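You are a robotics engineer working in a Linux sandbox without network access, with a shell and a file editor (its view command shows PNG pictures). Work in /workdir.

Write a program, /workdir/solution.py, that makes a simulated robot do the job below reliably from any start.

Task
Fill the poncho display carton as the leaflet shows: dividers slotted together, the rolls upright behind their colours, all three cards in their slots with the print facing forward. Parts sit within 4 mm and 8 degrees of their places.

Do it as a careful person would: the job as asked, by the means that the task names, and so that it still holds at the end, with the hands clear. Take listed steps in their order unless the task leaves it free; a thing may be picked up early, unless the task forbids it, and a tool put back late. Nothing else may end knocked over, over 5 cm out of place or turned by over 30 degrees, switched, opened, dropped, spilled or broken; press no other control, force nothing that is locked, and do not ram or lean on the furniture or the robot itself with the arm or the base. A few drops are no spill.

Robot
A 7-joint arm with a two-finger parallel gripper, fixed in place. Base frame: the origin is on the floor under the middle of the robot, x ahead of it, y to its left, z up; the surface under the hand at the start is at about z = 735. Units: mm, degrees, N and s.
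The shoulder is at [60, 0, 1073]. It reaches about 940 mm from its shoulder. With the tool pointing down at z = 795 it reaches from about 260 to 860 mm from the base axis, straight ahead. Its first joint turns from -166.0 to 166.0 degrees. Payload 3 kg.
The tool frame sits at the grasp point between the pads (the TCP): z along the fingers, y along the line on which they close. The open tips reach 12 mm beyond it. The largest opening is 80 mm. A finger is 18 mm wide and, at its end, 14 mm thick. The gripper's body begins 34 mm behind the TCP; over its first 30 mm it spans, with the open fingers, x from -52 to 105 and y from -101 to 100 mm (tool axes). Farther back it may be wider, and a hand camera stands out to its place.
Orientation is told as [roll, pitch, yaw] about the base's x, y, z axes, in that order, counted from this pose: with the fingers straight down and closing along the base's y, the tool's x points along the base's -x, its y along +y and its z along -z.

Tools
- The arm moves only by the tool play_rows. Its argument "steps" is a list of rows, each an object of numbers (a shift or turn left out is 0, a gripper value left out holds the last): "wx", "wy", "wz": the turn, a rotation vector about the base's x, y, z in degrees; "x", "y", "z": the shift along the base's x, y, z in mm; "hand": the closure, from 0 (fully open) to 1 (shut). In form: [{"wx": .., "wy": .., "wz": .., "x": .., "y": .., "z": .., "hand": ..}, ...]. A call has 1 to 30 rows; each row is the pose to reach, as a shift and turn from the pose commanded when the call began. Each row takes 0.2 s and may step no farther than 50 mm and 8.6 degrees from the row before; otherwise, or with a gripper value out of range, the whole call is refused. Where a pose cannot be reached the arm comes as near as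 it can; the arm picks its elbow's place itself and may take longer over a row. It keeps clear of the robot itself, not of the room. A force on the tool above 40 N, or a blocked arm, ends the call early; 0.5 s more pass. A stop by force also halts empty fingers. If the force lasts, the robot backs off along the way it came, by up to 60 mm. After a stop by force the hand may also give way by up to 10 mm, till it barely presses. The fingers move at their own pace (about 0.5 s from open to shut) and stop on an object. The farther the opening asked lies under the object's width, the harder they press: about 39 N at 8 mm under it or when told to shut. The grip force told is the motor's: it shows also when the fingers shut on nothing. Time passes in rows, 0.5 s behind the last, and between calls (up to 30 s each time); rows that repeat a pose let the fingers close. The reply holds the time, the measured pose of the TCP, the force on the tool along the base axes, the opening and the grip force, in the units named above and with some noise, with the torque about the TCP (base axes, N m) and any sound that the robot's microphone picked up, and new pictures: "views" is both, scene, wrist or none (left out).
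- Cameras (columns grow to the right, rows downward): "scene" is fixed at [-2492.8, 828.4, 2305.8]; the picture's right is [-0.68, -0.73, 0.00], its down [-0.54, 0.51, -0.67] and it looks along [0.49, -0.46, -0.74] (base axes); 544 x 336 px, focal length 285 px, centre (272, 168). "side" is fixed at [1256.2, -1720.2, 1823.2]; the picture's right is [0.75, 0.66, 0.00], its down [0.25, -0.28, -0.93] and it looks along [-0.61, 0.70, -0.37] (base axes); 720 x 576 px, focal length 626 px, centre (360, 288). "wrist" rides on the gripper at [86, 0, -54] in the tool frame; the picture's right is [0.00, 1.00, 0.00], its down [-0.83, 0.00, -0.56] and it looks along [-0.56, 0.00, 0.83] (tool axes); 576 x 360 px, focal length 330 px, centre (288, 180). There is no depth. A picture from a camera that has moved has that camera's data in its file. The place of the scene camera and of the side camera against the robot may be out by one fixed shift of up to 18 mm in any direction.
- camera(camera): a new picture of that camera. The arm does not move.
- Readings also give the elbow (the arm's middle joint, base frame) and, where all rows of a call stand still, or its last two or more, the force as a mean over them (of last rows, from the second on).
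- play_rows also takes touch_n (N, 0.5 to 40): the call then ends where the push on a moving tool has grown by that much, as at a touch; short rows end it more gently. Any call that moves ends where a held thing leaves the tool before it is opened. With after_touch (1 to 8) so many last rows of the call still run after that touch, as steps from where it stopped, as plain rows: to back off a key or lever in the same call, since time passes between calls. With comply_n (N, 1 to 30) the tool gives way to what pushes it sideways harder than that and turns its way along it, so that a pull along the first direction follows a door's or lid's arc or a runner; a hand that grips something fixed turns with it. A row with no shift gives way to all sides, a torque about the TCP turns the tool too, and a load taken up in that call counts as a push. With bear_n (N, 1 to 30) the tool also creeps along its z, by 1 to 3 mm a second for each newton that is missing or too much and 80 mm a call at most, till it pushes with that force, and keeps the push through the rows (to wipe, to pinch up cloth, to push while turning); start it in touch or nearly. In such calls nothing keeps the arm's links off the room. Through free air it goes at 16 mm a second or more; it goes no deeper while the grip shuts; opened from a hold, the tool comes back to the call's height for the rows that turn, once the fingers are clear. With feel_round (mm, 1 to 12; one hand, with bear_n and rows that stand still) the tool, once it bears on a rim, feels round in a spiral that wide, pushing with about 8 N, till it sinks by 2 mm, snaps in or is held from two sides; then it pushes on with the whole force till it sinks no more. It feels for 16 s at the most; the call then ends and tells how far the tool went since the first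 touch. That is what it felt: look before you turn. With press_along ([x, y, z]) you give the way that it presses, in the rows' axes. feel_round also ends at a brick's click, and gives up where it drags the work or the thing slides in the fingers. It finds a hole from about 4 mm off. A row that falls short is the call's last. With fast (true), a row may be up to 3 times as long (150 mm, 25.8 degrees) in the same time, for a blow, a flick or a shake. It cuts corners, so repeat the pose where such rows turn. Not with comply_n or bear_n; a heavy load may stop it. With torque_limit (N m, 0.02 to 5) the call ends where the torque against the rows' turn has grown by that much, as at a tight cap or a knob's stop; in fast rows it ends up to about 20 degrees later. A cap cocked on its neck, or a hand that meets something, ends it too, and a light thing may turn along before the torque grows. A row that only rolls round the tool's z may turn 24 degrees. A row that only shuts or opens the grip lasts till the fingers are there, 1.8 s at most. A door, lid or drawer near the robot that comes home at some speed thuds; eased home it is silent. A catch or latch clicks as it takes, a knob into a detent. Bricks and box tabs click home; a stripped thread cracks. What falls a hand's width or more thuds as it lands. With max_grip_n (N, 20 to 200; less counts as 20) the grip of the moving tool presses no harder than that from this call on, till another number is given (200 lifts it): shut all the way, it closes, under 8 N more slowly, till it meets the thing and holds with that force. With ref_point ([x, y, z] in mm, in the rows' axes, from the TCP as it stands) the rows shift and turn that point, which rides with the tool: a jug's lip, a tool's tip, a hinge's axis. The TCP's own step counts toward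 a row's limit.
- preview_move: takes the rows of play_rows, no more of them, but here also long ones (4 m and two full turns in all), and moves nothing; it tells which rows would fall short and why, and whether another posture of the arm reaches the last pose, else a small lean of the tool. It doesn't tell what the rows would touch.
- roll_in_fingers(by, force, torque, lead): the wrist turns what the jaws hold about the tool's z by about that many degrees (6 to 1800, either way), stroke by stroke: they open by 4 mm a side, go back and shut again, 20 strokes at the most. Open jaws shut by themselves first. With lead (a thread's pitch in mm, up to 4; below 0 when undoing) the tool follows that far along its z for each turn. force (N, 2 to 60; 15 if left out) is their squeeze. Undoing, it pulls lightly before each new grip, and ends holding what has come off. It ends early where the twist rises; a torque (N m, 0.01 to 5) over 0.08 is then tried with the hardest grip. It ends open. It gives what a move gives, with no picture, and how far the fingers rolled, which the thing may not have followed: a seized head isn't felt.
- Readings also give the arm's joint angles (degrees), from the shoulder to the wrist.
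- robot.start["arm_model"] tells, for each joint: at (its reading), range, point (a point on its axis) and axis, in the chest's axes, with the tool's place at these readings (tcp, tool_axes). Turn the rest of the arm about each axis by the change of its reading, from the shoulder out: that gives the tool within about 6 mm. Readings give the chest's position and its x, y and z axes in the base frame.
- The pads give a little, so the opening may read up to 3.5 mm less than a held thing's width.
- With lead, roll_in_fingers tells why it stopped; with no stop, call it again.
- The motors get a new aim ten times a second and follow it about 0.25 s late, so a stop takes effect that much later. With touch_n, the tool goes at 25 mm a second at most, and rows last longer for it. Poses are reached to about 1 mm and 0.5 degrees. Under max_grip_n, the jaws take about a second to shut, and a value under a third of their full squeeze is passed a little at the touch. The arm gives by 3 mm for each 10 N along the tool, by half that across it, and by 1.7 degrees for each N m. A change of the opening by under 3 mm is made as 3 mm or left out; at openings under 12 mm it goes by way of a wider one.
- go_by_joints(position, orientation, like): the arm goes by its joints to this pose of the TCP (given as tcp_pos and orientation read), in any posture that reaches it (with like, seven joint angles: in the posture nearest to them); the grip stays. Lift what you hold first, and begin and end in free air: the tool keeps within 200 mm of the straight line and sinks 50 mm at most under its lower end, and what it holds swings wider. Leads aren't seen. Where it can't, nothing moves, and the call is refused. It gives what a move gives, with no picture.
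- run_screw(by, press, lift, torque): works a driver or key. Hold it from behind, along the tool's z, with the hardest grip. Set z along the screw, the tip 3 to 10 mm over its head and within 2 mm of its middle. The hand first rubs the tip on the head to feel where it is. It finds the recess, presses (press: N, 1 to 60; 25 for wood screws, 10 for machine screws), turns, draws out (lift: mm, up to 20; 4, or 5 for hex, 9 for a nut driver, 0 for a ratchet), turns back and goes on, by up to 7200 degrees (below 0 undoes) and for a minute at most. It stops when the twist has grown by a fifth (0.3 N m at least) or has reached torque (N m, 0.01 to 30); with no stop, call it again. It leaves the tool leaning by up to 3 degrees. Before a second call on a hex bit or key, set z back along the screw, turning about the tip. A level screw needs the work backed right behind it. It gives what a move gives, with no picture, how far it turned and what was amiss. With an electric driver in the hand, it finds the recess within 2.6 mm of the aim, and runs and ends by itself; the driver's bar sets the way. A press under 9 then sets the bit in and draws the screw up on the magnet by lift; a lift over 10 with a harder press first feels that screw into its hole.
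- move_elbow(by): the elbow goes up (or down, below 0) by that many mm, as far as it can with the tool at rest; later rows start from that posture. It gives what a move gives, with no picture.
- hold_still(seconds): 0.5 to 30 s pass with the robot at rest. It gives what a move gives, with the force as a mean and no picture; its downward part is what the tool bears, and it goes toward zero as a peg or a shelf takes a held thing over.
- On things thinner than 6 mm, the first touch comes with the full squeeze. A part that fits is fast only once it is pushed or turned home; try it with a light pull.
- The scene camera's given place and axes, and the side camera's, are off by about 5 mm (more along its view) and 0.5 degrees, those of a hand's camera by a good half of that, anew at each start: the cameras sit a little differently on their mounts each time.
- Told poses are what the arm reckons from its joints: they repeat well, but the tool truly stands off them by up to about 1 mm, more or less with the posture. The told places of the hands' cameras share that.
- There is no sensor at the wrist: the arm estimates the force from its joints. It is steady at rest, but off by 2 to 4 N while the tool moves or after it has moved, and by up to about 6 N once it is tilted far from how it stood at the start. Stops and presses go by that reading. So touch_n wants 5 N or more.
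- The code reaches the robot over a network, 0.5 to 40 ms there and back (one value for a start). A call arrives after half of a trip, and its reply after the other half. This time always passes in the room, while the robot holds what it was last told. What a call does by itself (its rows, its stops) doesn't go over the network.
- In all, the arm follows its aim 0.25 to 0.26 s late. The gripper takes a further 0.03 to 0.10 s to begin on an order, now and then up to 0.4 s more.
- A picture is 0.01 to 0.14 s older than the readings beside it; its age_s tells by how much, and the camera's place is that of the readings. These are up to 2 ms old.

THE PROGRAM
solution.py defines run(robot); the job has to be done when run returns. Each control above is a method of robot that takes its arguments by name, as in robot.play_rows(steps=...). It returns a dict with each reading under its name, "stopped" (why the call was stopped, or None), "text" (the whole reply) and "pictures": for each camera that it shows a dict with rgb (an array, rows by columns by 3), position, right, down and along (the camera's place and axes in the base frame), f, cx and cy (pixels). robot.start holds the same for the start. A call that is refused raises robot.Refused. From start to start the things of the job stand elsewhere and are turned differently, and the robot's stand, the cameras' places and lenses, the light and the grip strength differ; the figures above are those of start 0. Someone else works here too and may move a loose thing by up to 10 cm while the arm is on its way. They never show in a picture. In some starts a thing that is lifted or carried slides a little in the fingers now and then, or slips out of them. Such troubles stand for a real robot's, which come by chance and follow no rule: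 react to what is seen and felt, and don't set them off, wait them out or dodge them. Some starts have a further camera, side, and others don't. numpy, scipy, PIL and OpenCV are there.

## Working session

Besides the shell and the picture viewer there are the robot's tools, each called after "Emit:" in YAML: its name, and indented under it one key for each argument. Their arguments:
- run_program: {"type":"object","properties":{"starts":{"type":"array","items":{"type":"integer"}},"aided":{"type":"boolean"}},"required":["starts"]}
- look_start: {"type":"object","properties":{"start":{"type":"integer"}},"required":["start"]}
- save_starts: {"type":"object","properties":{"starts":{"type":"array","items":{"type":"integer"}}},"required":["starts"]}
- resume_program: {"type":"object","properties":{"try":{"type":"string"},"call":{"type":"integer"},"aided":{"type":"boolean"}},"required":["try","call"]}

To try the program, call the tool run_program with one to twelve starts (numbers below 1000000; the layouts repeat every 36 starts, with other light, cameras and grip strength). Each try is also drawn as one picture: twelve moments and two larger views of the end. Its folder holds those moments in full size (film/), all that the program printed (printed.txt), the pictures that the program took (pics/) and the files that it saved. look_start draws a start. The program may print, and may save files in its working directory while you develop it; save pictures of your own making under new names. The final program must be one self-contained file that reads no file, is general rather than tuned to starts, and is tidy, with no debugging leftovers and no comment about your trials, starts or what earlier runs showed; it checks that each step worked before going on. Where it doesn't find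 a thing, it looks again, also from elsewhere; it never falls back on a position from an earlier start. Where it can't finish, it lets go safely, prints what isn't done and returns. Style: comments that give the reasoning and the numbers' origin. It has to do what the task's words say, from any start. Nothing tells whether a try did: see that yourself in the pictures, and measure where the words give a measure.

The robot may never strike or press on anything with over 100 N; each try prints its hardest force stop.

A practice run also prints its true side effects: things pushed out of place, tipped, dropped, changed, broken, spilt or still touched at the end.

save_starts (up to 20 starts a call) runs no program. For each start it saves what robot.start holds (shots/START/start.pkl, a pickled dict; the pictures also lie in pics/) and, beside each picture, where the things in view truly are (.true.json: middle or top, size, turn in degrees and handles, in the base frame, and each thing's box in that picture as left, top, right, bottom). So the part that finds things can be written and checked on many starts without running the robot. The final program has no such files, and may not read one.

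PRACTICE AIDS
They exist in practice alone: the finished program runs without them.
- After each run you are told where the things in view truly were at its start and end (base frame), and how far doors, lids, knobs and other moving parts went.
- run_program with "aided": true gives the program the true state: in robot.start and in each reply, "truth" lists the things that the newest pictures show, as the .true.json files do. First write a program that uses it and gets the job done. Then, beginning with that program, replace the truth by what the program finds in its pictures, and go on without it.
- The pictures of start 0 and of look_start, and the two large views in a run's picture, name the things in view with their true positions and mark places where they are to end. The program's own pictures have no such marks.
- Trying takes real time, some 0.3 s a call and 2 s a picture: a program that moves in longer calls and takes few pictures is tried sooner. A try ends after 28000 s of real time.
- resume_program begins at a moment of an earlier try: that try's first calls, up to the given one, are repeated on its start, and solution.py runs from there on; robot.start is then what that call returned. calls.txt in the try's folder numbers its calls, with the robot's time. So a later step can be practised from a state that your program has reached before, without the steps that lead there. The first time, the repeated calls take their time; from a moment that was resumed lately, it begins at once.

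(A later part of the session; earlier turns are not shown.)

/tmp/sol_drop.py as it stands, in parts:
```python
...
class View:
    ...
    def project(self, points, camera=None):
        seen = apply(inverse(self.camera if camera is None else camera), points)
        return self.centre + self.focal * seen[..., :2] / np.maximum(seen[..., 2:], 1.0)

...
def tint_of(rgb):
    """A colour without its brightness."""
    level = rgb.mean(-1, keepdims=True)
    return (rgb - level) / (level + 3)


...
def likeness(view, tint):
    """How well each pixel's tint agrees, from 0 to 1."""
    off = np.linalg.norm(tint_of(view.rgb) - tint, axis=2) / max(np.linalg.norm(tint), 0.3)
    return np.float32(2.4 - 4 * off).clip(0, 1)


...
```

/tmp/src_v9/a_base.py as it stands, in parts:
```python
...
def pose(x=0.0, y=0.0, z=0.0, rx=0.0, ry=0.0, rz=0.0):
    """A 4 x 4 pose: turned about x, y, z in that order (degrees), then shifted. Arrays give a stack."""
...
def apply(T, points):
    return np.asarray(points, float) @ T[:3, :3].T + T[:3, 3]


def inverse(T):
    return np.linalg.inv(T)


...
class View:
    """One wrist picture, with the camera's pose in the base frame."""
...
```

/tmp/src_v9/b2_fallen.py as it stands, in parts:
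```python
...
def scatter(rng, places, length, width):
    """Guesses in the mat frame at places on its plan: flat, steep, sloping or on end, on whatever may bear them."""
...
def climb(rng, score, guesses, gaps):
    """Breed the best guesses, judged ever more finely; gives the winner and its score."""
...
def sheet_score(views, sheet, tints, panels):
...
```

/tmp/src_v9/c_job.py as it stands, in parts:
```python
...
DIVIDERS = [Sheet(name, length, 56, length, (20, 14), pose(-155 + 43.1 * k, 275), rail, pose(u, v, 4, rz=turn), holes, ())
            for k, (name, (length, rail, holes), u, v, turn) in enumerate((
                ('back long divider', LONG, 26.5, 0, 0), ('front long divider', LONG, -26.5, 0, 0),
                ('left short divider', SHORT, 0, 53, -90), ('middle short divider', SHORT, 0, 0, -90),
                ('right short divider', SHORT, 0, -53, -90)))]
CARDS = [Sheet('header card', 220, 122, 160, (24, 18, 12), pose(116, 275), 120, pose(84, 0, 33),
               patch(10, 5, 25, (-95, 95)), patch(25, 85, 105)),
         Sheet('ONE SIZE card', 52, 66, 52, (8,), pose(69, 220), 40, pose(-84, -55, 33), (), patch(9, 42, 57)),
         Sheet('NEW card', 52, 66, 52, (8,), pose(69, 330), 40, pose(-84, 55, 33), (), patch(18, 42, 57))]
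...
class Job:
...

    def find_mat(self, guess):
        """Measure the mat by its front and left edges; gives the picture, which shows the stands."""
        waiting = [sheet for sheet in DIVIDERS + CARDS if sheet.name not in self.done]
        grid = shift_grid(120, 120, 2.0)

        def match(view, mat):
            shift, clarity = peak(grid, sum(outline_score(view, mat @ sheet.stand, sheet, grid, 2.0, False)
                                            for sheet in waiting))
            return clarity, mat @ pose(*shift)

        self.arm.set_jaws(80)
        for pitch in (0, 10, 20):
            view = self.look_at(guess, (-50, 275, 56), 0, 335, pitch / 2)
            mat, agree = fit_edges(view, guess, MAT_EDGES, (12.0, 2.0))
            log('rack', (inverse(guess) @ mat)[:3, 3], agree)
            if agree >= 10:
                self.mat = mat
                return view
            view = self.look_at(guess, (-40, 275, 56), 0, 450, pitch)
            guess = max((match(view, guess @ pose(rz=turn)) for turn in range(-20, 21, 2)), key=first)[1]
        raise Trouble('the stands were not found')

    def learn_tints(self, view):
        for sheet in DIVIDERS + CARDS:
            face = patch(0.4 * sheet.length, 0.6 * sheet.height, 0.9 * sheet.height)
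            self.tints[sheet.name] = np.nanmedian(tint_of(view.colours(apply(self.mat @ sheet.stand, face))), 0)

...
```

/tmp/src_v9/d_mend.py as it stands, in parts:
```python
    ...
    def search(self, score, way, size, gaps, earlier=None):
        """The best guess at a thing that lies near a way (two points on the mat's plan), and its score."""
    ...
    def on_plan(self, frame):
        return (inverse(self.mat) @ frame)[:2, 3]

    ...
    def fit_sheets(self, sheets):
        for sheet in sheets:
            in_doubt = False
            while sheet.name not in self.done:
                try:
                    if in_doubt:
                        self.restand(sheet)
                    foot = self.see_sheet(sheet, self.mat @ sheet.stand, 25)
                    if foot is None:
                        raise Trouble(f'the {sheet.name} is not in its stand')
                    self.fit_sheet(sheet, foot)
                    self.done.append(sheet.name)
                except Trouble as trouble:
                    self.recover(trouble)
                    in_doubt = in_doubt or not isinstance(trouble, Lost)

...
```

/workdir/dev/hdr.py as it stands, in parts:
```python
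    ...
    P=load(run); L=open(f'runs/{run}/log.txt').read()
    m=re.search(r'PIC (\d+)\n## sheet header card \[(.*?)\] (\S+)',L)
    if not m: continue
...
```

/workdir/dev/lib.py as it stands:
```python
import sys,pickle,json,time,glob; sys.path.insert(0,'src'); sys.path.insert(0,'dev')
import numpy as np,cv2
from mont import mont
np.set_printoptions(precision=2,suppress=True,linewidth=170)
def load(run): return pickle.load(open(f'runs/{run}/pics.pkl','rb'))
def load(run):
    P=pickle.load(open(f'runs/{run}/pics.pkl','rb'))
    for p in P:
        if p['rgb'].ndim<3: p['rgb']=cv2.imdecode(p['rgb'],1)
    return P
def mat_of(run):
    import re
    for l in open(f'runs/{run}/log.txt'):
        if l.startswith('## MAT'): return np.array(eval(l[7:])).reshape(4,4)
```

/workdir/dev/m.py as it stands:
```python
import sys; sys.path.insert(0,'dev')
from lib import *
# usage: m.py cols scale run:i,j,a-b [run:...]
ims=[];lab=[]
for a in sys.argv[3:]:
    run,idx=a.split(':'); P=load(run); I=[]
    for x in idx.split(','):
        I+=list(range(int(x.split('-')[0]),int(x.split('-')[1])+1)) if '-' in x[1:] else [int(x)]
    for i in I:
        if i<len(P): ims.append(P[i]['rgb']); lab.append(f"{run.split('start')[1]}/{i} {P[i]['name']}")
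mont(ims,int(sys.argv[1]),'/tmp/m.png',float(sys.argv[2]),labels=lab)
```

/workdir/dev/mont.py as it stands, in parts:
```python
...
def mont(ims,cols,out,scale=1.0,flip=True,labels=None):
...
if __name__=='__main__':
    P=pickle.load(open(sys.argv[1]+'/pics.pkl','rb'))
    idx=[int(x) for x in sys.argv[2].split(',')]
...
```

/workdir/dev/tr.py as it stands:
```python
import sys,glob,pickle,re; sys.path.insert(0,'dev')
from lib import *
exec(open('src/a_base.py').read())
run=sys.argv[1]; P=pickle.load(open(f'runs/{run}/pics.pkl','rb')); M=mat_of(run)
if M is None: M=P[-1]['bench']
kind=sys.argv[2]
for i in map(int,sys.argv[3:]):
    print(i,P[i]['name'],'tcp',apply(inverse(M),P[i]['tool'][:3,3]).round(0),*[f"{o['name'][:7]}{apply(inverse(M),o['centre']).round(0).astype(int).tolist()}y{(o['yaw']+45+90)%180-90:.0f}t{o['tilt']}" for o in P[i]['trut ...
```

Emit:
run_program:
  starts: [134,133]
  aided: true

```text
start 134: the program ran to its end; ended at 203 s after 158 calls; force stops 0; side effects: none; picture: runs/030_start134/film.png
truly, at the start (base frame, mm): long divider middle [95.0, 484.0, 774.0], turned -45.0 degrees; long divider middle [126.0, 515.0, 774.0], turned -45.0 degrees; short divider middle [156.0, 545.0, 774.0], turned -45.0 degrees; short divider middle [187.0, 576.0, 774.0], turned -45.0 degrees; short divider middle [217.0, 606.0, 774.0], turned -45.0 degrees; yellow poncho roll middle [549.0, 48.0, 796.0], turned -36.0 degrees; yellow poncho roll middle [607.0, 222.0, 796.0], turned -51.0 degrees; yellow poncho roll middle [433.0, 164.0, 796.0], turned -70.0 degrees; red poncho roll middle [607.0, 106.0, 796.0], turned -35.0 degrees; red poncho roll middle [681.0, 281.0, 796.0], turned -52.0 degrees; red poncho roll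 middle [491.0, 222.0, 796.0], turned -69.0 degrees; blue poncho roll middle [665.0, 164.0, 796.0], turned -34.0 degrees; blue poncho roll middle [491.0, 106.0, 796.0], turned -53.0 degrees; blue poncho roll middle [549.0, 280.0, 796.0], turned -68.0 degrees; green poncho roll middle [723.0, 222.0, 796.0], turned -33.0 degrees; green poncho roll middle [549.0, 164.0, 796.0], turned -52.0 degrees
truly, at the end (base frame, mm): long divider middle [95.0, 484.0, 774.0], turned -45.0 degrees; long divider middle [126.0, 515.0, 774.0], turned -45.0 degrees; short divider middle [156.0, 545.0, 774.0], turned -45.0 degrees; short divider middle [187.0, 576.0, 774.0], turned -45.0 degrees; short divider middle [217.0, 606.0, 774.0], turned -45.0 degrees; yellow poncho roll middle [549.0, 48.0, 796.0], turned -36.0 degrees; yellow poncho roll middle [607.0, 222.0, 796.0], turned -51.0 degrees; yellow poncho roll middle [433.0, 164.0, 796.0], turned -70.0 degrees; red poncho roll middle [607.0, 106.0, 796.0], turned -35.0 degrees; red poncho roll middle [681.0, 281.0, 796.0], turned -52.0 degrees; red poncho roll middle [491.0, 222.0, 796.0], turned -69.0 degrees; blue poncho roll middle [665.0, 164.0, 796.0], turned -34.0 degrees; blue poncho roll middle [491.0, 106.0, 796.0], turned -53.0 degrees; blue poncho roll middle [549.0, 280.0, 796.0], turned -68.0 degrees; green poncho roll middle [723.0, 222.0, 796.0], turned -33.0 degrees; green poncho roll middle [549.0, 164.0, 796.0], turned -52.0 degrees

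start 133: the program ran to its end; ended at 204 s after 159 calls; force stops 0; side effects: none; picture: runs/030_start133/film.png
truly, at the start (base frame, mm): long divider middle [202.0, 590.0, 774.0], turned -45.0 degrees; long divider middle [232.0, 621.0, 774.0], turned -45.0 degrees; short divider middle [262.0, 651.0, 774.0], turned -45.0 degrees; short divider middle [293.0, 682.0, 774.0], turned -45.0 degrees; short divider middle [323.0, 712.0, 774.0], turned -45.0 degrees; yellow poncho roll middle [655.0, 154.0, 796.0], turned -36.0 degrees; yellow poncho roll middle [713.0, 328.0, 796.0], turned -51.0 degrees; yellow poncho roll middle [540.0, 288.0, 796.0], turned -52.0 degrees; red poncho roll middle [713.0, 212.0, 796.0], turned -35.0 degrees; red poncho roll middle [771.0, 386.0, 796.0], turned -50.0 degrees; red poncho roll middle [597.0, 328.0, 796.0], turned -69.0 degrees; blue poncho roll middle [771.0, 270.0, 796.0], turned -34.0 degrees; blue poncho roll middle [597.0, 212.0, 796.0], turned -53.0 degrees; blue poncho roll middle [655.0, 386.0, 796.0], turned -68.0 degrees; green poncho roll middle [829.0, 328.0, 796.0], turned -33.0 degrees; green poncho roll middle [655.0, 270.0, 796.0], turned -52.0 degrees
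truly, at the end (base frame, mm): long divider middle [202.0, 590.0, 774.0], turned -45.0 degrees; long divider middle [232.0, 621.0, 774.0], turned -45.0 degrees; short divider middle [262.0, 651.0, 774.0], turned -45.0 degrees; short divider middle [293.0, 682.0, 774.0], turned -45.0 degrees; short divider middle [323.0, 712.0, 774.0], turned -45.0 degrees; yellow poncho roll middle [655.0, 154.0, 796.0], turned -36.0 degrees; yellow poncho roll middle [713.0, 328.0, 796.0], turned -51.0 degrees; yellow poncho roll middle [540.0, 288.0, 796.0], turned -52.0 degrees; red poncho roll middle [713.0, 212.0, 796.0], turned -35.0 degrees; red poncho roll middle [771.0, 386.0, 796.0], turned -50.0 degrees; red poncho roll middle [597.0, 328.0, 796.0], turned -69.0 degrees; blue poncho roll middle [771.0, 270.0, 796.0], turned -34.0 degrees; blue poncho roll middle [597.0, 212.0, 796.0], turned -53.0 degrees; blue poncho roll middle [655.0, 386.0, 796.0], turned -68.0 degrees; green poncho roll middle [829.0, 328.0, 796.0], turned -33.0 degrees; green poncho roll middle [655.0, 270.0, 796.0], turned -52.0 degrees
```

```bash
cd /workdir; grep -h "^## " runs/030_start134/log.txt | head -14 | cut -c1-900
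```

```text
## KEYS ['stopped', 'text', 'every row is in reach', 'truth', 'pictures']
## KEYS ['stopped', 'text', 'every row is in reach', 'truth', 'pictures']
## CASE 715 [-198.  -15.  120.   88.   81.  268.] [430.  45. -21.] (30, np.True_, [54, -10, -14, 139, 35, 53, -15], 'every row is in reach') (0, np.True_, [51, -9, -3, 136, -1, 53, 16], 'every row is in reach')
## KEYS ['stopped', 'text', 'every row is in reach', 'truth', 'pictures']
## KEYS ['stopped', 'text', 'every row is in reach', 'truth', 'pictures']
## CASE 715 [ 34.  19.  60.  68. 105.  -4.] [ 707.   87. -109.] (30, np.True_, [23, 41, 28, 72, 11, 78, -103], 'every row is in reach') (0, np.True_, [48, 31, 2, 81, -1, 68, -96], 'every row is in reach')
## CASE 715 [-154.  349.   10.   65.   -1.   82.] [502. -13.  17.] (30, np.True_, [93, 12, -9, 117, -33, 32, -16], 'every row is in reach') (0, np.True_, [83, 20, -1, 98, 0, 62, -44], 'every row is in reach')
## CASE 640 [-171.  154.   60.   47.  131.   80.] [ 462.   49. -202.] (30, np.True_, [79, -3, -18, 129, 27, 70, -209], 'every row is in reach') (0, np.True_, [86, -11, -16, 137, -4, 53, -184], 'every row is in reach')
## CASE 715 [-208.  111.   60.   79. -151.  176.] [689. 129. -10.] (30, np.True_, [65, 11, 0, 109, -4, 90, -4], 'every row is in reach') (0, np.True_, [63, -7, 0, 134, 0, 53, -7], 'every row is in reach')
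## CASE 565 [-216.  211.   60.   69. -159.    6.] [ 563.   99. -168.] (30, np.True_, [100, -5, -18, 129, 6, 85, -172], 'every row is in reach') (0, np.True_, [84, -23, 0, 150, 0, 53, -168], 'every row is in reach')
## CASE 715 [-173.  -92.  120.   51.  -78.  289.] [ 395.   23. -191.] (30, np.False_, [22, -7, 25, 136, -36, 50, -186], 'every row is in reach') (0, np.False_, [102, -10, -61, 131, -11, 54, -208], 'every row is in reach')
## CASE 565 [-87. 266.   2.  88.  84. 188.] [447.  13.  44.] (30, np.False_, [90, -5, -14, 137, 40, 36, 89], 'every row is in reach') (0, np.False_, 'REFUSED')
## CASE 715 [-207.  156.  120.   72.  137.  188.] [561.  81.  53.] (30, np.True_, [44, 5, 16, 119, 24, 75, 40], 'every row is in reach') (0, np.True_, [64, -4, 4, 130, 0, 54, 58], 'every row is in reach')
## CASE 565 [-223.   46.   10.   69. -151.   82.] [499.  87.  89.] (30, np.True_, [55, -20, 9, 144, -2, 85, 88], 'every row is in reach') (0, np.True_, [54, -41, 7, 163, 6, 59, 82], 'every row is in reach')
```

```bash
cd /workdir; grep -h "^## CASE" runs/030_start13*/log.txt | grep -v "in reach') (0, np.[TF][a-z]*_, \[[^]]*\], 'every row is in reach')$" | sed 's/np\.//g; s/every row is in reach/OK/g' | cut -c9-520; grep -h "^## CASE" runs/030_start13*/log.txt | wc -l
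```

```text
640 [-210.  350.  120.   86.  -57.    0.] [585.  79. 112.] (30, True_, [139, 12, -43, 114, -21, 68, 119], "would fall short: row 1, 2 (row 1: the arm would meet the robot's body; short by 101.0 mm and 47.0 degrees; another posture of the arm reaches the last pose)") (0, True_, [109, 4, -19, 121, 1, 55, 102], "would fall short: row 1, 2 (row 1: the arm would meet the robot's body; short by 72.0 mm and 51.0 degrees; another posture of the arm reaches the last pose)")
565 [ 30. 130.  10.  70. -37. 292.] [ 469.    7. -181.] (30, False_, 'REFUSED') (0, False_, [86, 9, -25, 115, 4, 57, 119], "would fall short: row 1, 2 (row 1: the arm would meet the robot's body; short by 135.0 mm and 41.0 degrees; another posture of the arm reaches the last pose)")
715 [-76.  30.  60.  93. -45. 277.] [ 488.   19. -156.] (30, False_, [82, 7, -27, 123, -36, 39, -195], 'OK') (0, False_, [109, 23, -63, 110, 23, 61, 119], "would fall short: row 1, 2 (row 1: the arm would meet the robot's body; short by 99.0 mm and 51.0 degrees; another posture of the arm reaches the last pose)")
565 [-83. 224.   2.  99.  80. 165.] [456.  24.  61.] (30, False_, [-24, 62, 98, 139, -56, 45, -181], 'would fall short: row 1, 2 (row 1: joint 2, 7 at its end (1 is at the shoulder); short by 89.0 mm and 26.0 degrees; another posture of the arm reaches the last pose)') (0, False_, [135, -5, -58, 129, -6, 54, -209], 'would fall short: row 1, 2 (row 1: joint 2, 7 at its end (1 is at the shoulder); short by 66.0 mm and 28.0 degrees; another posture of the arm reaches the last pose)')
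565 [-87. 266.   2.  88.  84. 188.] [447.  13.  44.] (30, False_, [90, -5, -14, 137, 40, 36, 89], 'OK') (0, False_, 'REFUSED')
565 [ 20. 187.  10.  92. -15. 275.] [ 472.    4. -142.] (30, False_, 'REFUSED') (0, False_, [97, 11, -31, 113, 7, 57, 119], "would fall short: row 1, 2 (row 1: the arm would meet the robot's body; short by 156.0 mm and 63.0 degrees; another posture of the arm reaches the last pose)")
80
```

```bash
cd /workdir; python3 dev/m.py 3 0.85 028_start135:18-26; python3 dev/tr.py 028_start135 "long" 18 22 27; grep "## FOUND\|## WAYS" runs/028_start135/log.txt | head -8
```

```text
18 views_round tcp [-161.  248.  280.] long di[-34, 53, 45]y-2t91 long di[-112, 275, 27]y0t0
22 views_round tcp [ 30. 137. 280.] long di[-34, 53, 45]y-2t91 long di[-112, 275, 27]y0t0
27 views_round tcp [-93. 357. 280.] long di[-34, 53, 45]y-2t91 long di[-112, 275, 27]y0t0
## FOUND [-221.11  356.96   59.17] [ 0.09  0.97 -0.23] [ 0.98 -0.13 -0.16] 0.52
## FOUND [-158.84  402.25  109.22] [-0.11 -0.13  0.99] [-0.04 -0.99 -0.13] 0.50
## FOUND [-153.42  401.44  107.99] [-0.07 -0.14  0.99] [-0.01 -0.99 -0.14] 0.52
## FOUND [-134.8   414.86  109.24] [-0.03 -0.02  1.  ] [ 0.02 -1.   -0.02] 0.54
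## FOUND [-138.38  414.36  108.3 ] [ 0.02 -0.02  1.  ] [ 0.01 -1.   -0.02] 0.59
## FOUND [-140.39  417.28  109.08] [0.04 0.   1.  ] [ 0. -1.  0.] 0.57
## WAYS [0.17 0.17 0.13 0.13]
## FOUND [-127.19  422.19  100.94] [ 0.1  -0.   -0.99] [-0.09  1.   -0.01] 0.52
```

View /tmp/m.png

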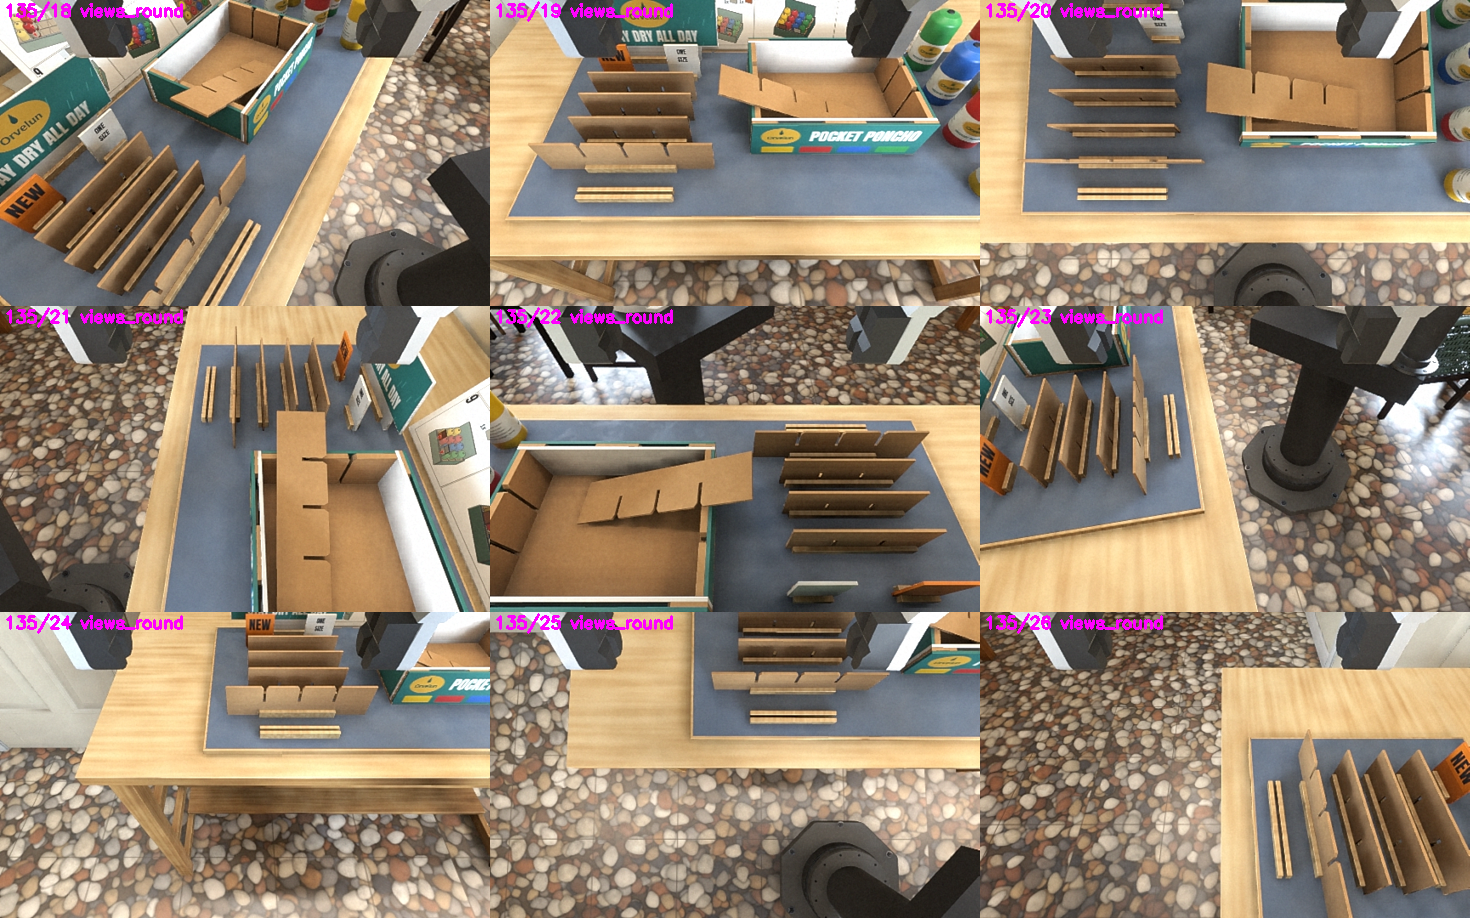

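```bash
cd /workdir; ls -lt dev | head -30; cat dev/resc.py | head -50; ls -la runs/0[12]*/pics.pkl | awk '$5>9000000{print $9,int($5/1e6)}' | sed 's/runs\///; s/\/pics.pkl//' | tr '\n' ' '
```

```text
total 156
-rw-r--r-- 1 agent agent 2121 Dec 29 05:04 x_reach.py
-rw-r--r-- 1 agent agent 2474 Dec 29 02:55 resc.py
-rw-r--r-- 1 agent agent  336 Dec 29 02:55 ed.py
-rw-r--r-- 1 agent agent 1044 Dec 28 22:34 x_res.py
-rw-r--r-- 1 agent agent 2344 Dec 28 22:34 rec.py
-rw-r--r-- 1 agent agent 2602 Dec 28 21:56 x_st.py
-rw-r--r-- 1 agent agent  521 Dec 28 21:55 tr.py
-rw-r--r-- 1 agent agent 1445 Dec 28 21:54 cal.py
-rw-r--r-- 1 agent agent 1332 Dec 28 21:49 x_ref.py
-rw-r--r-- 1 agent agent 1022 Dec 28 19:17 feas.py
-rw-r--r-- 1 agent agent  174 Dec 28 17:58 x_a.py
-rw-r--r-- 1 agent agent 1046 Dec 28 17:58 x_rec.py
-rw-r--r-- 1 agent agent 2348 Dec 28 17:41 fall3.py
-rw-r--r-- 1 agent agent  665 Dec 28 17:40 edge.py
-rw-r--r-- 1 agent agent 1049 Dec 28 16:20 plan.py
-rwxr-xr-x 1 agent agent  166 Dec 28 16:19 build.sh
-rw-r--r-- 1 agent agent 1743 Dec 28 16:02 fallr.py
-rw-r--r-- 1 agent agent  709 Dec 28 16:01 hue.py
-rw-r--r-- 1 agent agent 1242 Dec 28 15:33 x_exp4.py
-rw-r--r-- 1 agent agent 1115 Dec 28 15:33 x_drop.py
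-rw-r--r-- 1 agent agent 3567 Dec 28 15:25 x_exp3.py
-rw-r--r-- 1 agent agent 4776 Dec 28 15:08 x_exp2.py
-rw-r--r-- 1 agent agent 1468 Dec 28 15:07 fall2.py
-rw-r--r-- 1 agent agent 1429 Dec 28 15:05 fall.py
-rw-r--r-- 1 agent agent  569 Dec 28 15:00 lib.py
-rw-r--r-- 1 agent agent 2694 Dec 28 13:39 sum.py
-rw-r--r-- 1 agent agent 1270 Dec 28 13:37 sheets.py
-rw-r--r-- 1 agent agent  941 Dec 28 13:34 moved.py
-rw-r--r-- 1 agent agent 1116 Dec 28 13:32 hdr.py
import sys,time; sys.path.insert(0,'dev')
from lib import *
exec(''.join(open('src/'+f).read() for f in ('a_base.py','b_find.py','b2_fallen.py','c_job.py','d_mend.py')))
last=[None]
def log(*a): last[0]=a
ALL=DIVIDERS+CARDS
from functools import partial
cases=[(567,0,(-143,273.4,13.5),(0,1,0),(0,0,1)),(717,1,(-141,273.4,13.5),(0,1,0),(0,0,1)),(667,4,(-88,144,1.5),(.97,.22,0),(0,0,1)),(617,2,(-96,184,9.7),(.55,.83,.11),(-.06,-.1,.99)),(717,2,(-170.5,75.5,1.5),(.5,.87,0),(0,0,1)),(717,3,(-54.8,275,13.5),(0,1,0),(0,0,1)),
(567,2,(-191,275,-1),(0,1,0),(-.31,0,.95)),(717,0,(-188,275,0),(0,1,0),(-.31,0,.95)),(567,3,(-135,20,1.5),(0,1,0),(0,0,1)),(672,1,(-40,142,63),(0,1,-.05),(0,.05,1)),
(667,6,(-40,160,1.5),(.6,.8,0),(0,0,1)),(667,5,(-40,270,13.5),(.1,1,0),(0,0,1)),(567,7,(-60,320,13.5),(.2,1,0),(0,0,1)),(567,1,(-116,157,8),(0,1,.06),(0,-.06,1)),
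(567,1,(-11,35,41),(0,.95,.31),(0,-.31,.95)),(617,1,(-86,231,22),(0,1,0),(.8,0,-.6)),(667,2,(-50,290,27),(0,1,0),(-.6,0,.8)),(667,0,(-128,280,30),(0,1,0),(.83,0,-.55)),(567,1,(-16,9,37),(0,.96,.29),(0,-.29,.96))]
for n,(r,k,c,y,x) in enumerate(cases):
    if len(sys.argv)>1 and str(n) not in sys.argv: continue
    M=pose(rz=45)@pose(r,0,746)
    J=Job.__new__(Job); J.mat=J.carton=M; J.fallen=[]; J.tried=[]; J.done=[o.name for o in ALL[:k]]+([c.name for c in CELLS] if k>4 else [])
    J.rolls=[] if k>4 else [Roll('red',apply(M,(-143+82*i,v,0)),0) for i in range(4) for v in (-190,-272,-354)]
    x=unit(x); y=unit(np.array(y)-x*(x@y)); z=np.cross(x,y)
    T=pose(*c); T[:3,:3]=np.c_[x,y,z]; sheet=ALL[k]
    foot=M@T@pose(z=-sheet.height/2)
    out=[]; t=time.time()
    for step in range(10):
        m=inverse(M)@foot@pose(z=sheet.height/2); u,v,z=m[:3,3]
        out.append(f'({u:.0f},{v:.0f},{(heading(m@pose(rz=90))%180)-90:.0f}°)')
        def grip(b):
            if J.plan_rescue(sheet,foot,b): a=last[0]; out.append(f'GRIP w{a[2]} o{a[3]} g{a[4][1]:.0f},{a[4][2]:.0f} b{a[5]:.0f} z{a[-1]} cost {a[1]:.0f}'); return True
        if grip(.8): break
        if z>=16 and grip(.4): break
        p=J.plan_push(sheet,foot,FRONT_RAIL + 5 if z > 5 else BOARD_FRONT + 6, (50, 25, 12))
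        if p is None and grip(.4): break
        if p is None: out.append('RISK'); p=J.plan_push(sheet,foot,max(u - 24, TABLE_FRONT + 10), (25, 12))
        if p is None: out.append('STUCK'); break
        out.append('>%.0f,%.0f>'%tuple(last[0][6][:2])); foot=p[2]
    print(n,r,sheet.name,*out,round(time.time()-t),flush=True)
010_start0 10 011_start0 38 012_start1 9 012_start2 9 012_start4 34 012_start5 35 013_start13 27 013_start16 25 013_start19 26 013_start3 34 013_start35 29 013_start7 23 014_start36 29 014_start39 35 014_start43 33 014_start45 33 014_start47 26 014_start49 31 014_start52 29 014_start55 10 014_start56 30 014_start58 28 014_start63 15 014_start66 26 015_start100 14 015_start101 10 015_start102 19 015_start103 12 015_start104 16 015_start105 11 015_start106 14 015_start107 14 015_start108 13 015_start109 16 016_start100 9 016_start101 9 016_start104 9 016_start107 9 017_start100 14 018_start100 14 018_start104 9 019_start112 12 019_start113 15 019_start114 13 019_start115 13 019_start116 14 019_start117 11 019_start118 11 019_start119 12 020_start121 15 020_start122 17 020_start123 40 020_start125 15 020_start126 23 020_start127 18 021_start128 36 021_start130 11 021_start131 15 021_start132 26 021_start133 9 021_start134 33 021_start136 32 021_start137 12 023_start130 15 023_start131 26 023_start135 12 023_start136 18 025_start128 12 025_start131 20 026_start134 17 027_start137 13 028_start128 57 028_start130 133 028_start131 67 028_start132 103 028_start133 140 028_start134 61 028_start135 42 028_start136 104 
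```

```bash
cd /workdir; mkdir -p cases; cat > dev/mkcases.py <<'E'
import sys,re,os; sys.path.insert(0,'dev')
from lib import *
exec(''.join(open('src/'+f).read() for f in ('a_base.py','b_find.py','b2_fallen.py','c_job.py','d_mend.py')))
def log(*a): pass
ALL=DIVIDERS+CARDS
for run in sys.argv[1:]:
    M=mat_of(run)
    if M is None: continue
    P=pickle.load(open(f'runs/{run}/pics.pkl','rb'))
    def dec(p): p=dict(p); p['rgb']=cv2.imdecode(p['rgb'],1) if p['rgb'].ndim<3 else p['rgb']; return p
    fm=[p for p in P if 'find_mat' in p['who']]
    if not fm or 'restand' in fm[0]['who']: continue
    J=Job.__new__(Job); J.mat=M; J.tints={}; q=dec(fm[0]); J.learn_tints(View(q,q['tool'],q['mount']))
    k=None; fresh=False; idx=[]
    for l in open(f'runs/{run}/log.txt'):
        if l.startswith('## sheet'): k=[s.name for s in ALL].index(l.split()[2].replace('_',' '))
        elif l.startswith('## TROUBLE') and 'not in its stand' in l or 'slipped' in l: fresh=True; idx=[]
        elif 'views_round' in l and 'PIC' in l: idx.append(int(l.split()[-1]))
        elif l.startswith('## FOUND') and fresh and idx:
            fresh=False; sheet=ALL[k]; B=P[idx[-1]]['bench']
            places=[apply(M@s.stand,(0,0,s.height/2)) for s in ALL[k+1:]]+[apply(B@s.seat,(0,0,s.height/2)) for s in ALL[:k]]
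            odd=[o for i in idx for o in P[i]['truth'] if sorted(o['size'])[2]==max(sheet.length,sheet.height) and min(np.linalg.norm(o['centre']-p) for p in places)>8]
            if not odd: print(run,k,'no truth'); continue
            c=np.array(odd[0]['centre'])
            pickle.dump(dict(run=run,k=k,mat=M,carton=B,tints=J.tints,pics=[{a:b for a,b in P[i].items() if a!='truth'} for i in idx],truth=c,tilt=odd[0]['tilt']),open(f'cases/{run}_{idx[0]}.pkl','wb'))
            print(run,idx[0],k,apply(inverse(M),c).round(),odd[0]['tilt'])
E
python3 dev/mkcases.py $(ls -d runs/02[01358]* | sed 's/runs\///' | while read r; do [ -f runs/$r/pics.pkl ] && echo $r; done) 2>&1 | tr '\n' ';'
```

```text
020_start121 15 0 [ 14. -44.  43.] 91;020_start122 26 2 [-96. 184.  10.] 88;020_start123 18 0 [-37.  56.  45.] 91;020_start125 25 2 [-98. 179.   8.] 88;020_start127 27 2 [-63. 143.  27.] 5;020_start127 41 2 [-170.   75.    0.] 90;021_start128 25 1 [-40. 145.  63.] 90;021_start131 19 0 [-22.  25.  39.] 91;021_start132 27 0 [-41.  47.  43.] 91;021_start133 18 0 [-50.  87.  55.] 89;021_start134 27 1 [-91. 206.  26.] 17;021_start134 62 3 [-55. 276.  12.] 90;021_start136 35 3 [-54. 273.  12.] 90;023_start130 28 2 [-48. 290.  27.] 53;023_start131 29 2 [-60. 217.  12.] 90;023_start135 23 1 [-86. 230.  22.] 36;023_start136 18 0 [-187.  276.    1.] 115;028_start128 27 1 [-48.  57.  74.] 24;028_start128 81 2 [-169.  -35.    1.] 90;028_start130 28 2 [-98. 287.  12.] 90;028_start130 99 2 [-39. 246.  46.] 90;028_start130 179 4 [-24. 273.  12.] 90;028_start131 24 1 [-92. 275.  27.] 53;028_start131 54 2 [-74. 166.  26.] 17;028_start131 79 3 [-71. 227.  12.] 90;028_start132 27 0 [-187.  276.    1.] 115;028_start132 103 4 [-26. 275.  12.] 90;028_start133 35 3 [-49.  67.  64.] 90;028_start134 24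 1 [-18.  54.  45.] 90;028_start134 54 2 [-49. 274.  27.] 53;028_start134 83 3 [-22. 266.  12.] 90;028_start135 18 0 [-34.  53.  45.] 91;028_start136 18 0 [-186.  275.    1.] 116;028_start136 217 2 [-71. 173.  27.] 0;028_start136 247 4 [-59. 166.   8.] 90;
```

```bash
cd /workdir; cat > dev/bench.py <<'E'
import sys,time,os; sys.path.insert(0,'dev')
os.environ['OMP_NUM_THREADS']=os.environ['OPENBLAS_NUM_THREADS']='1'
from lib import *
cv2.setNumThreads(1)
exec(''.join(open('src/'+f).read() for f in ('a_base.py','b_find.py','b2_fallen.py','c_job.py','d_mend.py')))
def log(*a): pass
ALL=DIVIDERS+CARDS
def setup(f):
    c=pickle.load(open(f,'rb')); J=Job.__new__(Job); J.mat,J.carton,J.tints=c['mat'],c['carton'],c['tints']; J.rng=np.random.default_rng(0)
    J.done=[s.name for s in ALL[:c['k']]]; sheet=ALL[c['k']]
    views=[View(dict(p,rgb=cv2.imdecode(p['rgb'],1) if p['rgb'].ndim<3 else p['rgb']),p['tool'],p['mount']) for p in c['pics']]
    panels = np.array([apply(foot, np.array([(0, -1, 0), (0, 1, 0), (0, 1, 2), (0, -1, 2)]) * (0, length, height) / 2) for foot, length, height in J.panels(sheet)])
    tints = [J.tints[sheet.name]] + [J.tints['ONE SIZE card']] * ('card' in sheet.name)
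    return c,J,sheet,views,tints,panels
def one(f):
    c,J,sheet,views,tints,panels=setup(f); t=time.time()
    score=sheet_score(views,sheet,tints,panels); way=(sheet.stand[:2,3],(-40,0)); gaps=(10,7,5,4,3,2.2,1.6,1.2); size=sheet.length,sheet.height
    g,s=J.search(score,way,size,gaps); e=np.linalg.norm(g[:3,3]-c['truth']); out=f"{f[6:-4]} k{c['k']} {apply(inverse(J.mat),c['truth']).round()} found {s:.2f} err {e:.0f}"
    if e>6:
        g0=J.mat@scatter(J.rng,np.tile(J.on_plan(pose(*c['truth'])),(20000,1)),*size); g0[:,:3,3]=c['truth']
        g2,s2=climb(J.rng,lambda G,gap:score(G,gap)*(np.linalg.norm(G[:,:3,3]-c['truth'],axis=1)<6),g0,gaps); out+=f' TRUE {s2:.2f} at {apply(inverse(J.mat),g[:3,3]).round()}'
    if e<40 and FALSE:
        g2,s2=J.search(lambda G,gap:score(G,gap)*(np.linalg.norm(G[:,:3,3]-c['truth'],axis=1)>100),way,size,gaps); out+=f' false {s2:.2f} {apply(inverse(J.mat),g2[:3,3]).round()}'
    return out+f' {time.time()-t:.0f}s'
FALSE=int(os.environ.get('FALSE',1))
if __name__=='__main__':
    from multiprocessing import get_context
    fs=[f for f in sorted(glob.glob('cases/*.pkl')) if len(sys.argv)<2 or any(a in f for a in sys.argv[1:])]
    with get_context('fork').Pool(2) as p:
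        for r in p.imap(one,fs): print(r,flush=True)
E
timeout 570 python3 dev/bench.py 028_
```

```text
028_start128_27 k1 [-48.  57.  74.] found 0.76 err 3 false 0.54 [ -1. -14.  21.] 46s
028_start128_81 k2 [-169.  -35.    1.] found 0.70 err 2 false 0.57 [ 33. -29.  46.] 46s
028_start130_179 k4 [-24. 273.  12.] found 0.81 err 1 false 0.50 [-49. -21.  64.] 45s
028_start130_28 k2 [-98. 287.  12.] found 0.79 err 1 false 0.49 [26. 19. 41.] 44s
028_start130_99 k2 [-39. 246.  46.] found 0.57 err 2 false 0.48 [30. 20. 32.] 45s
028_start131_24 k1 [-92. 275.  27.] found 0.73 err 1 false 0.48 [-2. -8. 55.] 46s
028_start131_54 k2 [-74. 166.  26.] found 0.60 err 1 false 0.47 [23. 17. 37.] 46s
028_start131_79 k3 [-71. 227.  12.] found 0.73 err 1 false 0.46 [  5. -34.  38.] 47s
028_start132_103 k4 [-26. 275.  12.] found 0.84 err 1 false 0.49 [  3. -34.  35.] 44s
028_start132_27 k0 [-187.  276.    1.] found 0.61 err 1 false 0.44 [-220.  374.   35.] 45s
028_start133_35 k3 [-49.  67.  64.] found 0.67 err 2 false 0.49 [ -1. -29.  47.] 43s
028_start134_24 k1 [-18.  54.  45.] found 0.65 err 1 false 0.47 [  9. -52.  83.] 44s
028_start134_54 k2 [-49. 274.  27.] found 0.56 err 2 false 0.54 [ 24. -12.  37.] 43s
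028_start134_83 k3 [-22. 266.  12.] found 0.69 err 1 false 0.53 [  1. -33.  30.] 43s
028_start135_18 k0 [-34.  53.  45.] found 0.52 err 340 TRUE 0.33 at [-225.  333.   72.] 32s
028_start136_18 k0 [-186.  275.    1.] found 0.62 err 1 false 0.44 [-172.  296.  113.] 42s
028_start136_217 k2 [-71. 173.  27.] found 0.60 err 2 false 0.49 [27. 16. 30.] 43s
028_start136_247 k4 [-59. 166.   8.] found 0.81 err 1 false 0.47 [ 10. -39.  28.] 43s
```

```bash
cd /workdir; cat > /tmp/v.py <<'E'
import sys; sys.argv=sys.argv[:1]+sys.argv[1:]
exec(open('dev/bench.py').read().split("if __name__")[0])
c,J,sheet,views,tints,panels=setup('cases/028_start135_18.pkl')
print(J.tints)
ims=[]
for v in views:
    p=v.project(c['truth']+[[0,0,0]])[0].astype(int); 
    if 0<=p[0]<576 and 0<=p[1]<360: print(v.rgb[p[1]-1:p[1]+2,p[0]-1:p[0]+2].mean((0,1)),tint_of(v.rgb[p[1]-1:p[1]+2,p[0]-1:p[0]+2].mean((0,1))))
    ims.append(np.uint8(np.dstack([likeness(v,tints[0])*255]*3)))
P=pickle.load(open('runs/028_start135/pics.pkl','rb')); q=[p for p in P if 'find_mat' in p['who']][0]; ims.append(cv2.imdecode(q['rgb'],1))
mont(ims,3,'/tmp/m.png',0.8)
E
python3 /tmp/v.py
```

```text
{'back long divider': array([ 0.23,  0.01, -0.24], dtype=float32), 'front long divider': array([ 0.25,  0.  , -0.25], dtype=float32), 'left short divider': array([ 0.28,  0.  , -0.28], dtype=float32), 'middle short divider': array([ 0.31, -0.  , -0.3 ], dtype=float32), 'right short divider': array([ 0.32, -0.  , -0.31], dtype=float32), 'header card': array([-0.4 ,  0.22,  0.18], dtype=float32), 'ONE SIZE card': array([ 0.01,  0.01, -0.02], dtype=float32), 'NEW card': array([ 0.57, -0.05, -0.52], dtype=float32)}
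[197.89 146.78  94.56] [ 0.34  0.   -0.35]
[193.44 141.44  87.89] [ 0.36  0.   -0.37]
[133.22  94.67  54.  ] [ 0.4   0.01 -0.41]
[81.   49.   17.89] [ 0.61 -0.01 -0.6 ]
[118.78  84.11  49.44] [ 0.4  0.  -0.4]
```

View /tmp/m.png

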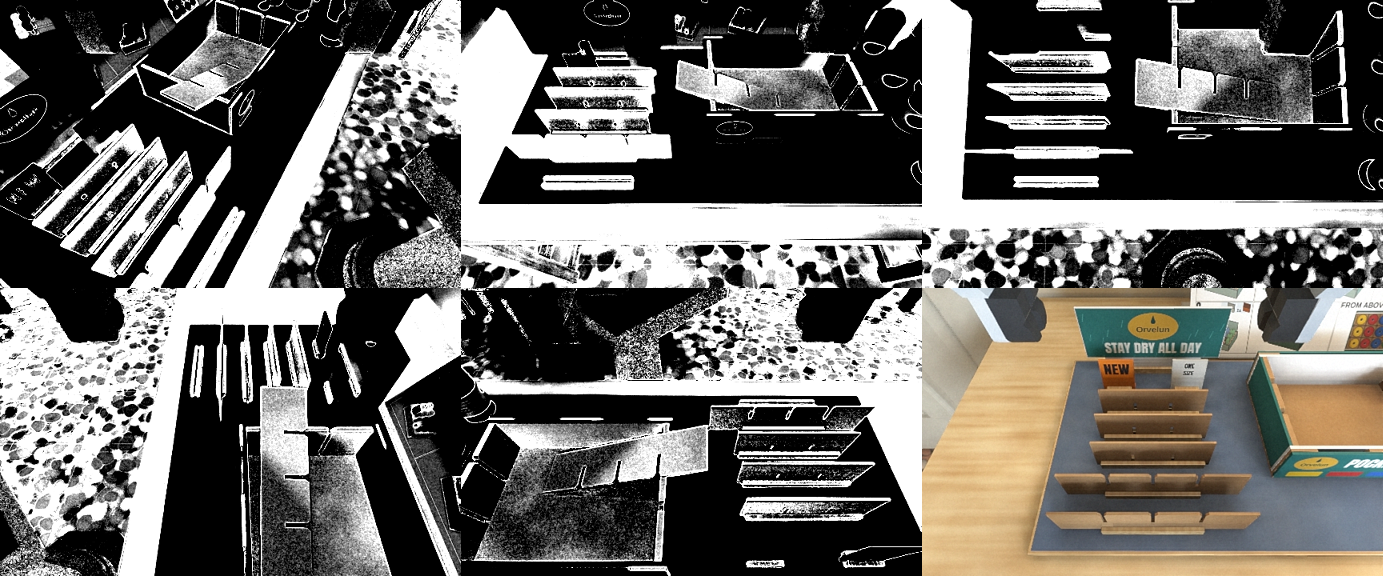

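```bash
cd /workdir; cat > /tmp/v.py <<'E'
import sys
exec(open('dev/bench.py').read().split("if __name__")[0])
for f in sorted(glob.glob('cases/*.pkl')):
    c,J,sheet,views,tints,panels=setup(f)
    med=np.median([J.tints[s.name] for s in DIVIDERS],0); out=[]
    for v in views:
        p=v.project(c['truth']+[[0,0,0]])[0].astype(int)
        if 3<=p[0]<573 and 3<=p[1]<357:
            t=np.median(tint_of(v.rgb[p[1]-2:p[1]+3,p[0]-2:p[0]+3]).reshape(-1,3),0); k=t@med/(med@med)
            out.append(f'{k:.2f}/{np.linalg.norm(t-k*med)/np.linalg.norm(med):.2f}')
    print(f[6:-4],f'{np.linalg.norm(med):.2f} own {tints[0]@med/(med@med):.2f}',*out)
E
python3 /tmp/v.py
```

```text
020_start121_15 0.55 own 1.02 0.95/0.01 0.93/0.01 0.94/0.03 1.07/0.02 0.94/0.00 0.92/0.02 0.92/0.02 0.95/0.00 1.14/0.02
020_start122_26 0.59 own 1.00 0.96/0.03 0.93/0.05 0.95/0.05 0.99/0.03 0.96/0.04 0.96/0.04 0.94/0.04 0.95/0.04 0.97/0.03 0.97/0.03
020_start123_18 0.52 own 0.99 0.97/0.02 0.97/0.02 0.99/0.02 1.20/0.01 0.98/0.02 1.00/0.03 0.98/0.02 1.00/0.02 0.99/0.01 1.04/0.01
020_start125_25 0.44 own 1.00 0.99/0.00 0.98/0.01 1.00/0.00 1.02/0.00 1.01/0.00 0.98/0.01 0.98/0.01 0.99/0.01 1.01/0.00 0.99/0.01
020_start127_27 0.51 own 1.00 0.97/0.02 0.97/0.02 0.95/0.01 1.07/0.05 1.06/0.01 0.97/0.02 0.97/0.02 0.95/0.03 1.18/0.11 1.10/0.04
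020_start127_41 0.51 own 1.00 0.98/0.01 1.01/0.02 0.99/0.00 1.01/0.01 1.00/0.01 0.99/0.01 0.97/0.00 1.01/0.00 1.00/0.01 1.02/0.02
021_start128_25 0.62 own 0.96 0.94/0.01 0.94/0.01 0.96/0.00 0.95/0.01 0.94/0.01
021_start131_19 0.53 own 0.98 0.99/0.04 0.98/0.03 1.03/0.02 1.05/0.03 1.02/0.03
021_start132_27 0.49 own 0.97 1.00/0.05 1.01/0.04 1.04/0.04 1.08/0.04 1.03/0.04
021_start133_18 0.56 own 0.89 0.88/0.04 0.91/0.04 0.91/0.05 0.89/0.05 0.89/0.05
021_start134_27 0.52 own 0.97 0.99/0.01 0.99/0.01 0.96/0.00 0.94/0.01 0.87/0.02
021_start134_62 0.52 own 1.01 1.06/0.02 1.06/0.02 1.06/0.01 1.07/0.02 1.05/0.01
021_start136_35 0.57 own 1.01 1.00/0.04 0.97/0.04 0.98/0.05 0.99/0.04 0.98/0.04
023_start130_28 0.57 own 1.00 0.98/0.01 0.95/0.02 0.96/0.01 0.94/0.02 0.94/0.01
023_start131_29 0.53 own 1.02 1.03/0.01 1.02/0.03 0.99/0.03 1.00/0.03 1.00/0.02
023_start135_23 0.40 own 0.91 0.97/0.01 1.02/0.02 0.99/0.02 1.00/0.02 1.34/0.03
023_start136_18 0.56 own 0.96 0.93/0.04 0.95/0.03 0.94/0.04 0.94/0.03 0.93/0.03
028_start128_27 0.61 own 0.98 0.94/0.01 0.92/0.01 0.90/0.00 0.86/0.01 1.25/0.01
028_start128_81 0.61 own 1.00 0.96/0.04 0.97/0.03 0.99/0.03 0.99/0.03 0.98/0.03
028_start130_179 0.57 own 1.00 0.97/0.00 0.94/0.02 0.96/0.02 0.95/0.01 0.96/0.02
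028_start130_28 0.57 own 1.01 0.99/0.00 0.94/0.02 0.96/0.02 0.96/0.01 0.95/0.02
028_start130_99 0.57 own 1.01 0.96/0.01 0.95/0.03 0.95/0.03 0.95/0.02 0.94/0.01
028_start131_24 0.52 own 0.98 0.96/0.03 0.96/0.04 0.99/0.03 0.94/0.03 0.99/0.03
028_start131_54 0.52 own 1.02 1.00/0.02 0.98/0.01 0.93/0.02 0.98/0.10 0.98/0.10
028_start131_79 0.52 own 1.00 1.03/0.02 0.99/0.04 1.01/0.05 0.99/0.05 0.99/0.05
028_start132_103 0.49 own 1.06 1.02/0.05 0.98/0.05 1.00/0.04 0.99/0.04 0.98/0.04
028_start132_27 0.49 own 0.95 0.94/0.04 0.92/0.05 0.92/0.03 0.93/0.04 0.93/0.03
028_start133_35 0.56 own 1.02 0.94/0.05 0.93/0.05 0.94/0.04 0.93/0.04 0.93/0.04
028_start134_24 0.52 own 0.97 1.04/0.01 1.05/0.01 1.06/0.01 1.10/0.01 1.08/0.02
028_start134_54 0.52 own 1.00 1.03/0.01 1.01/0.01 1.02/0.00 1.00/0.00 0.98/0.01
028_start134_83 0.52 own 1.01 1.09/0.03 1.08/0.02 1.09/0.03 1.07/0.03 1.06/0.03
028_start135_18 0.40 own 0.83 1.16/0.02 1.20/0.02 1.25/0.02 1.65/0.02 1.26/0.02
028_start136_18 0.56 own 0.97 0.93/0.05 0.94/0.04 0.94/0.04 0.95/0.04 0.94/0.04
028_start136_217 0.56 own 1.00 1.03/0.01 1.02/0.01 0.78/0.03 1.03/0.05 1.03/0.04
028_start136_247 0.56 own 1.01 1.01/0.04 1.00/0.05 0.99/0.04 1.00/0.04 1.00/0.05
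```

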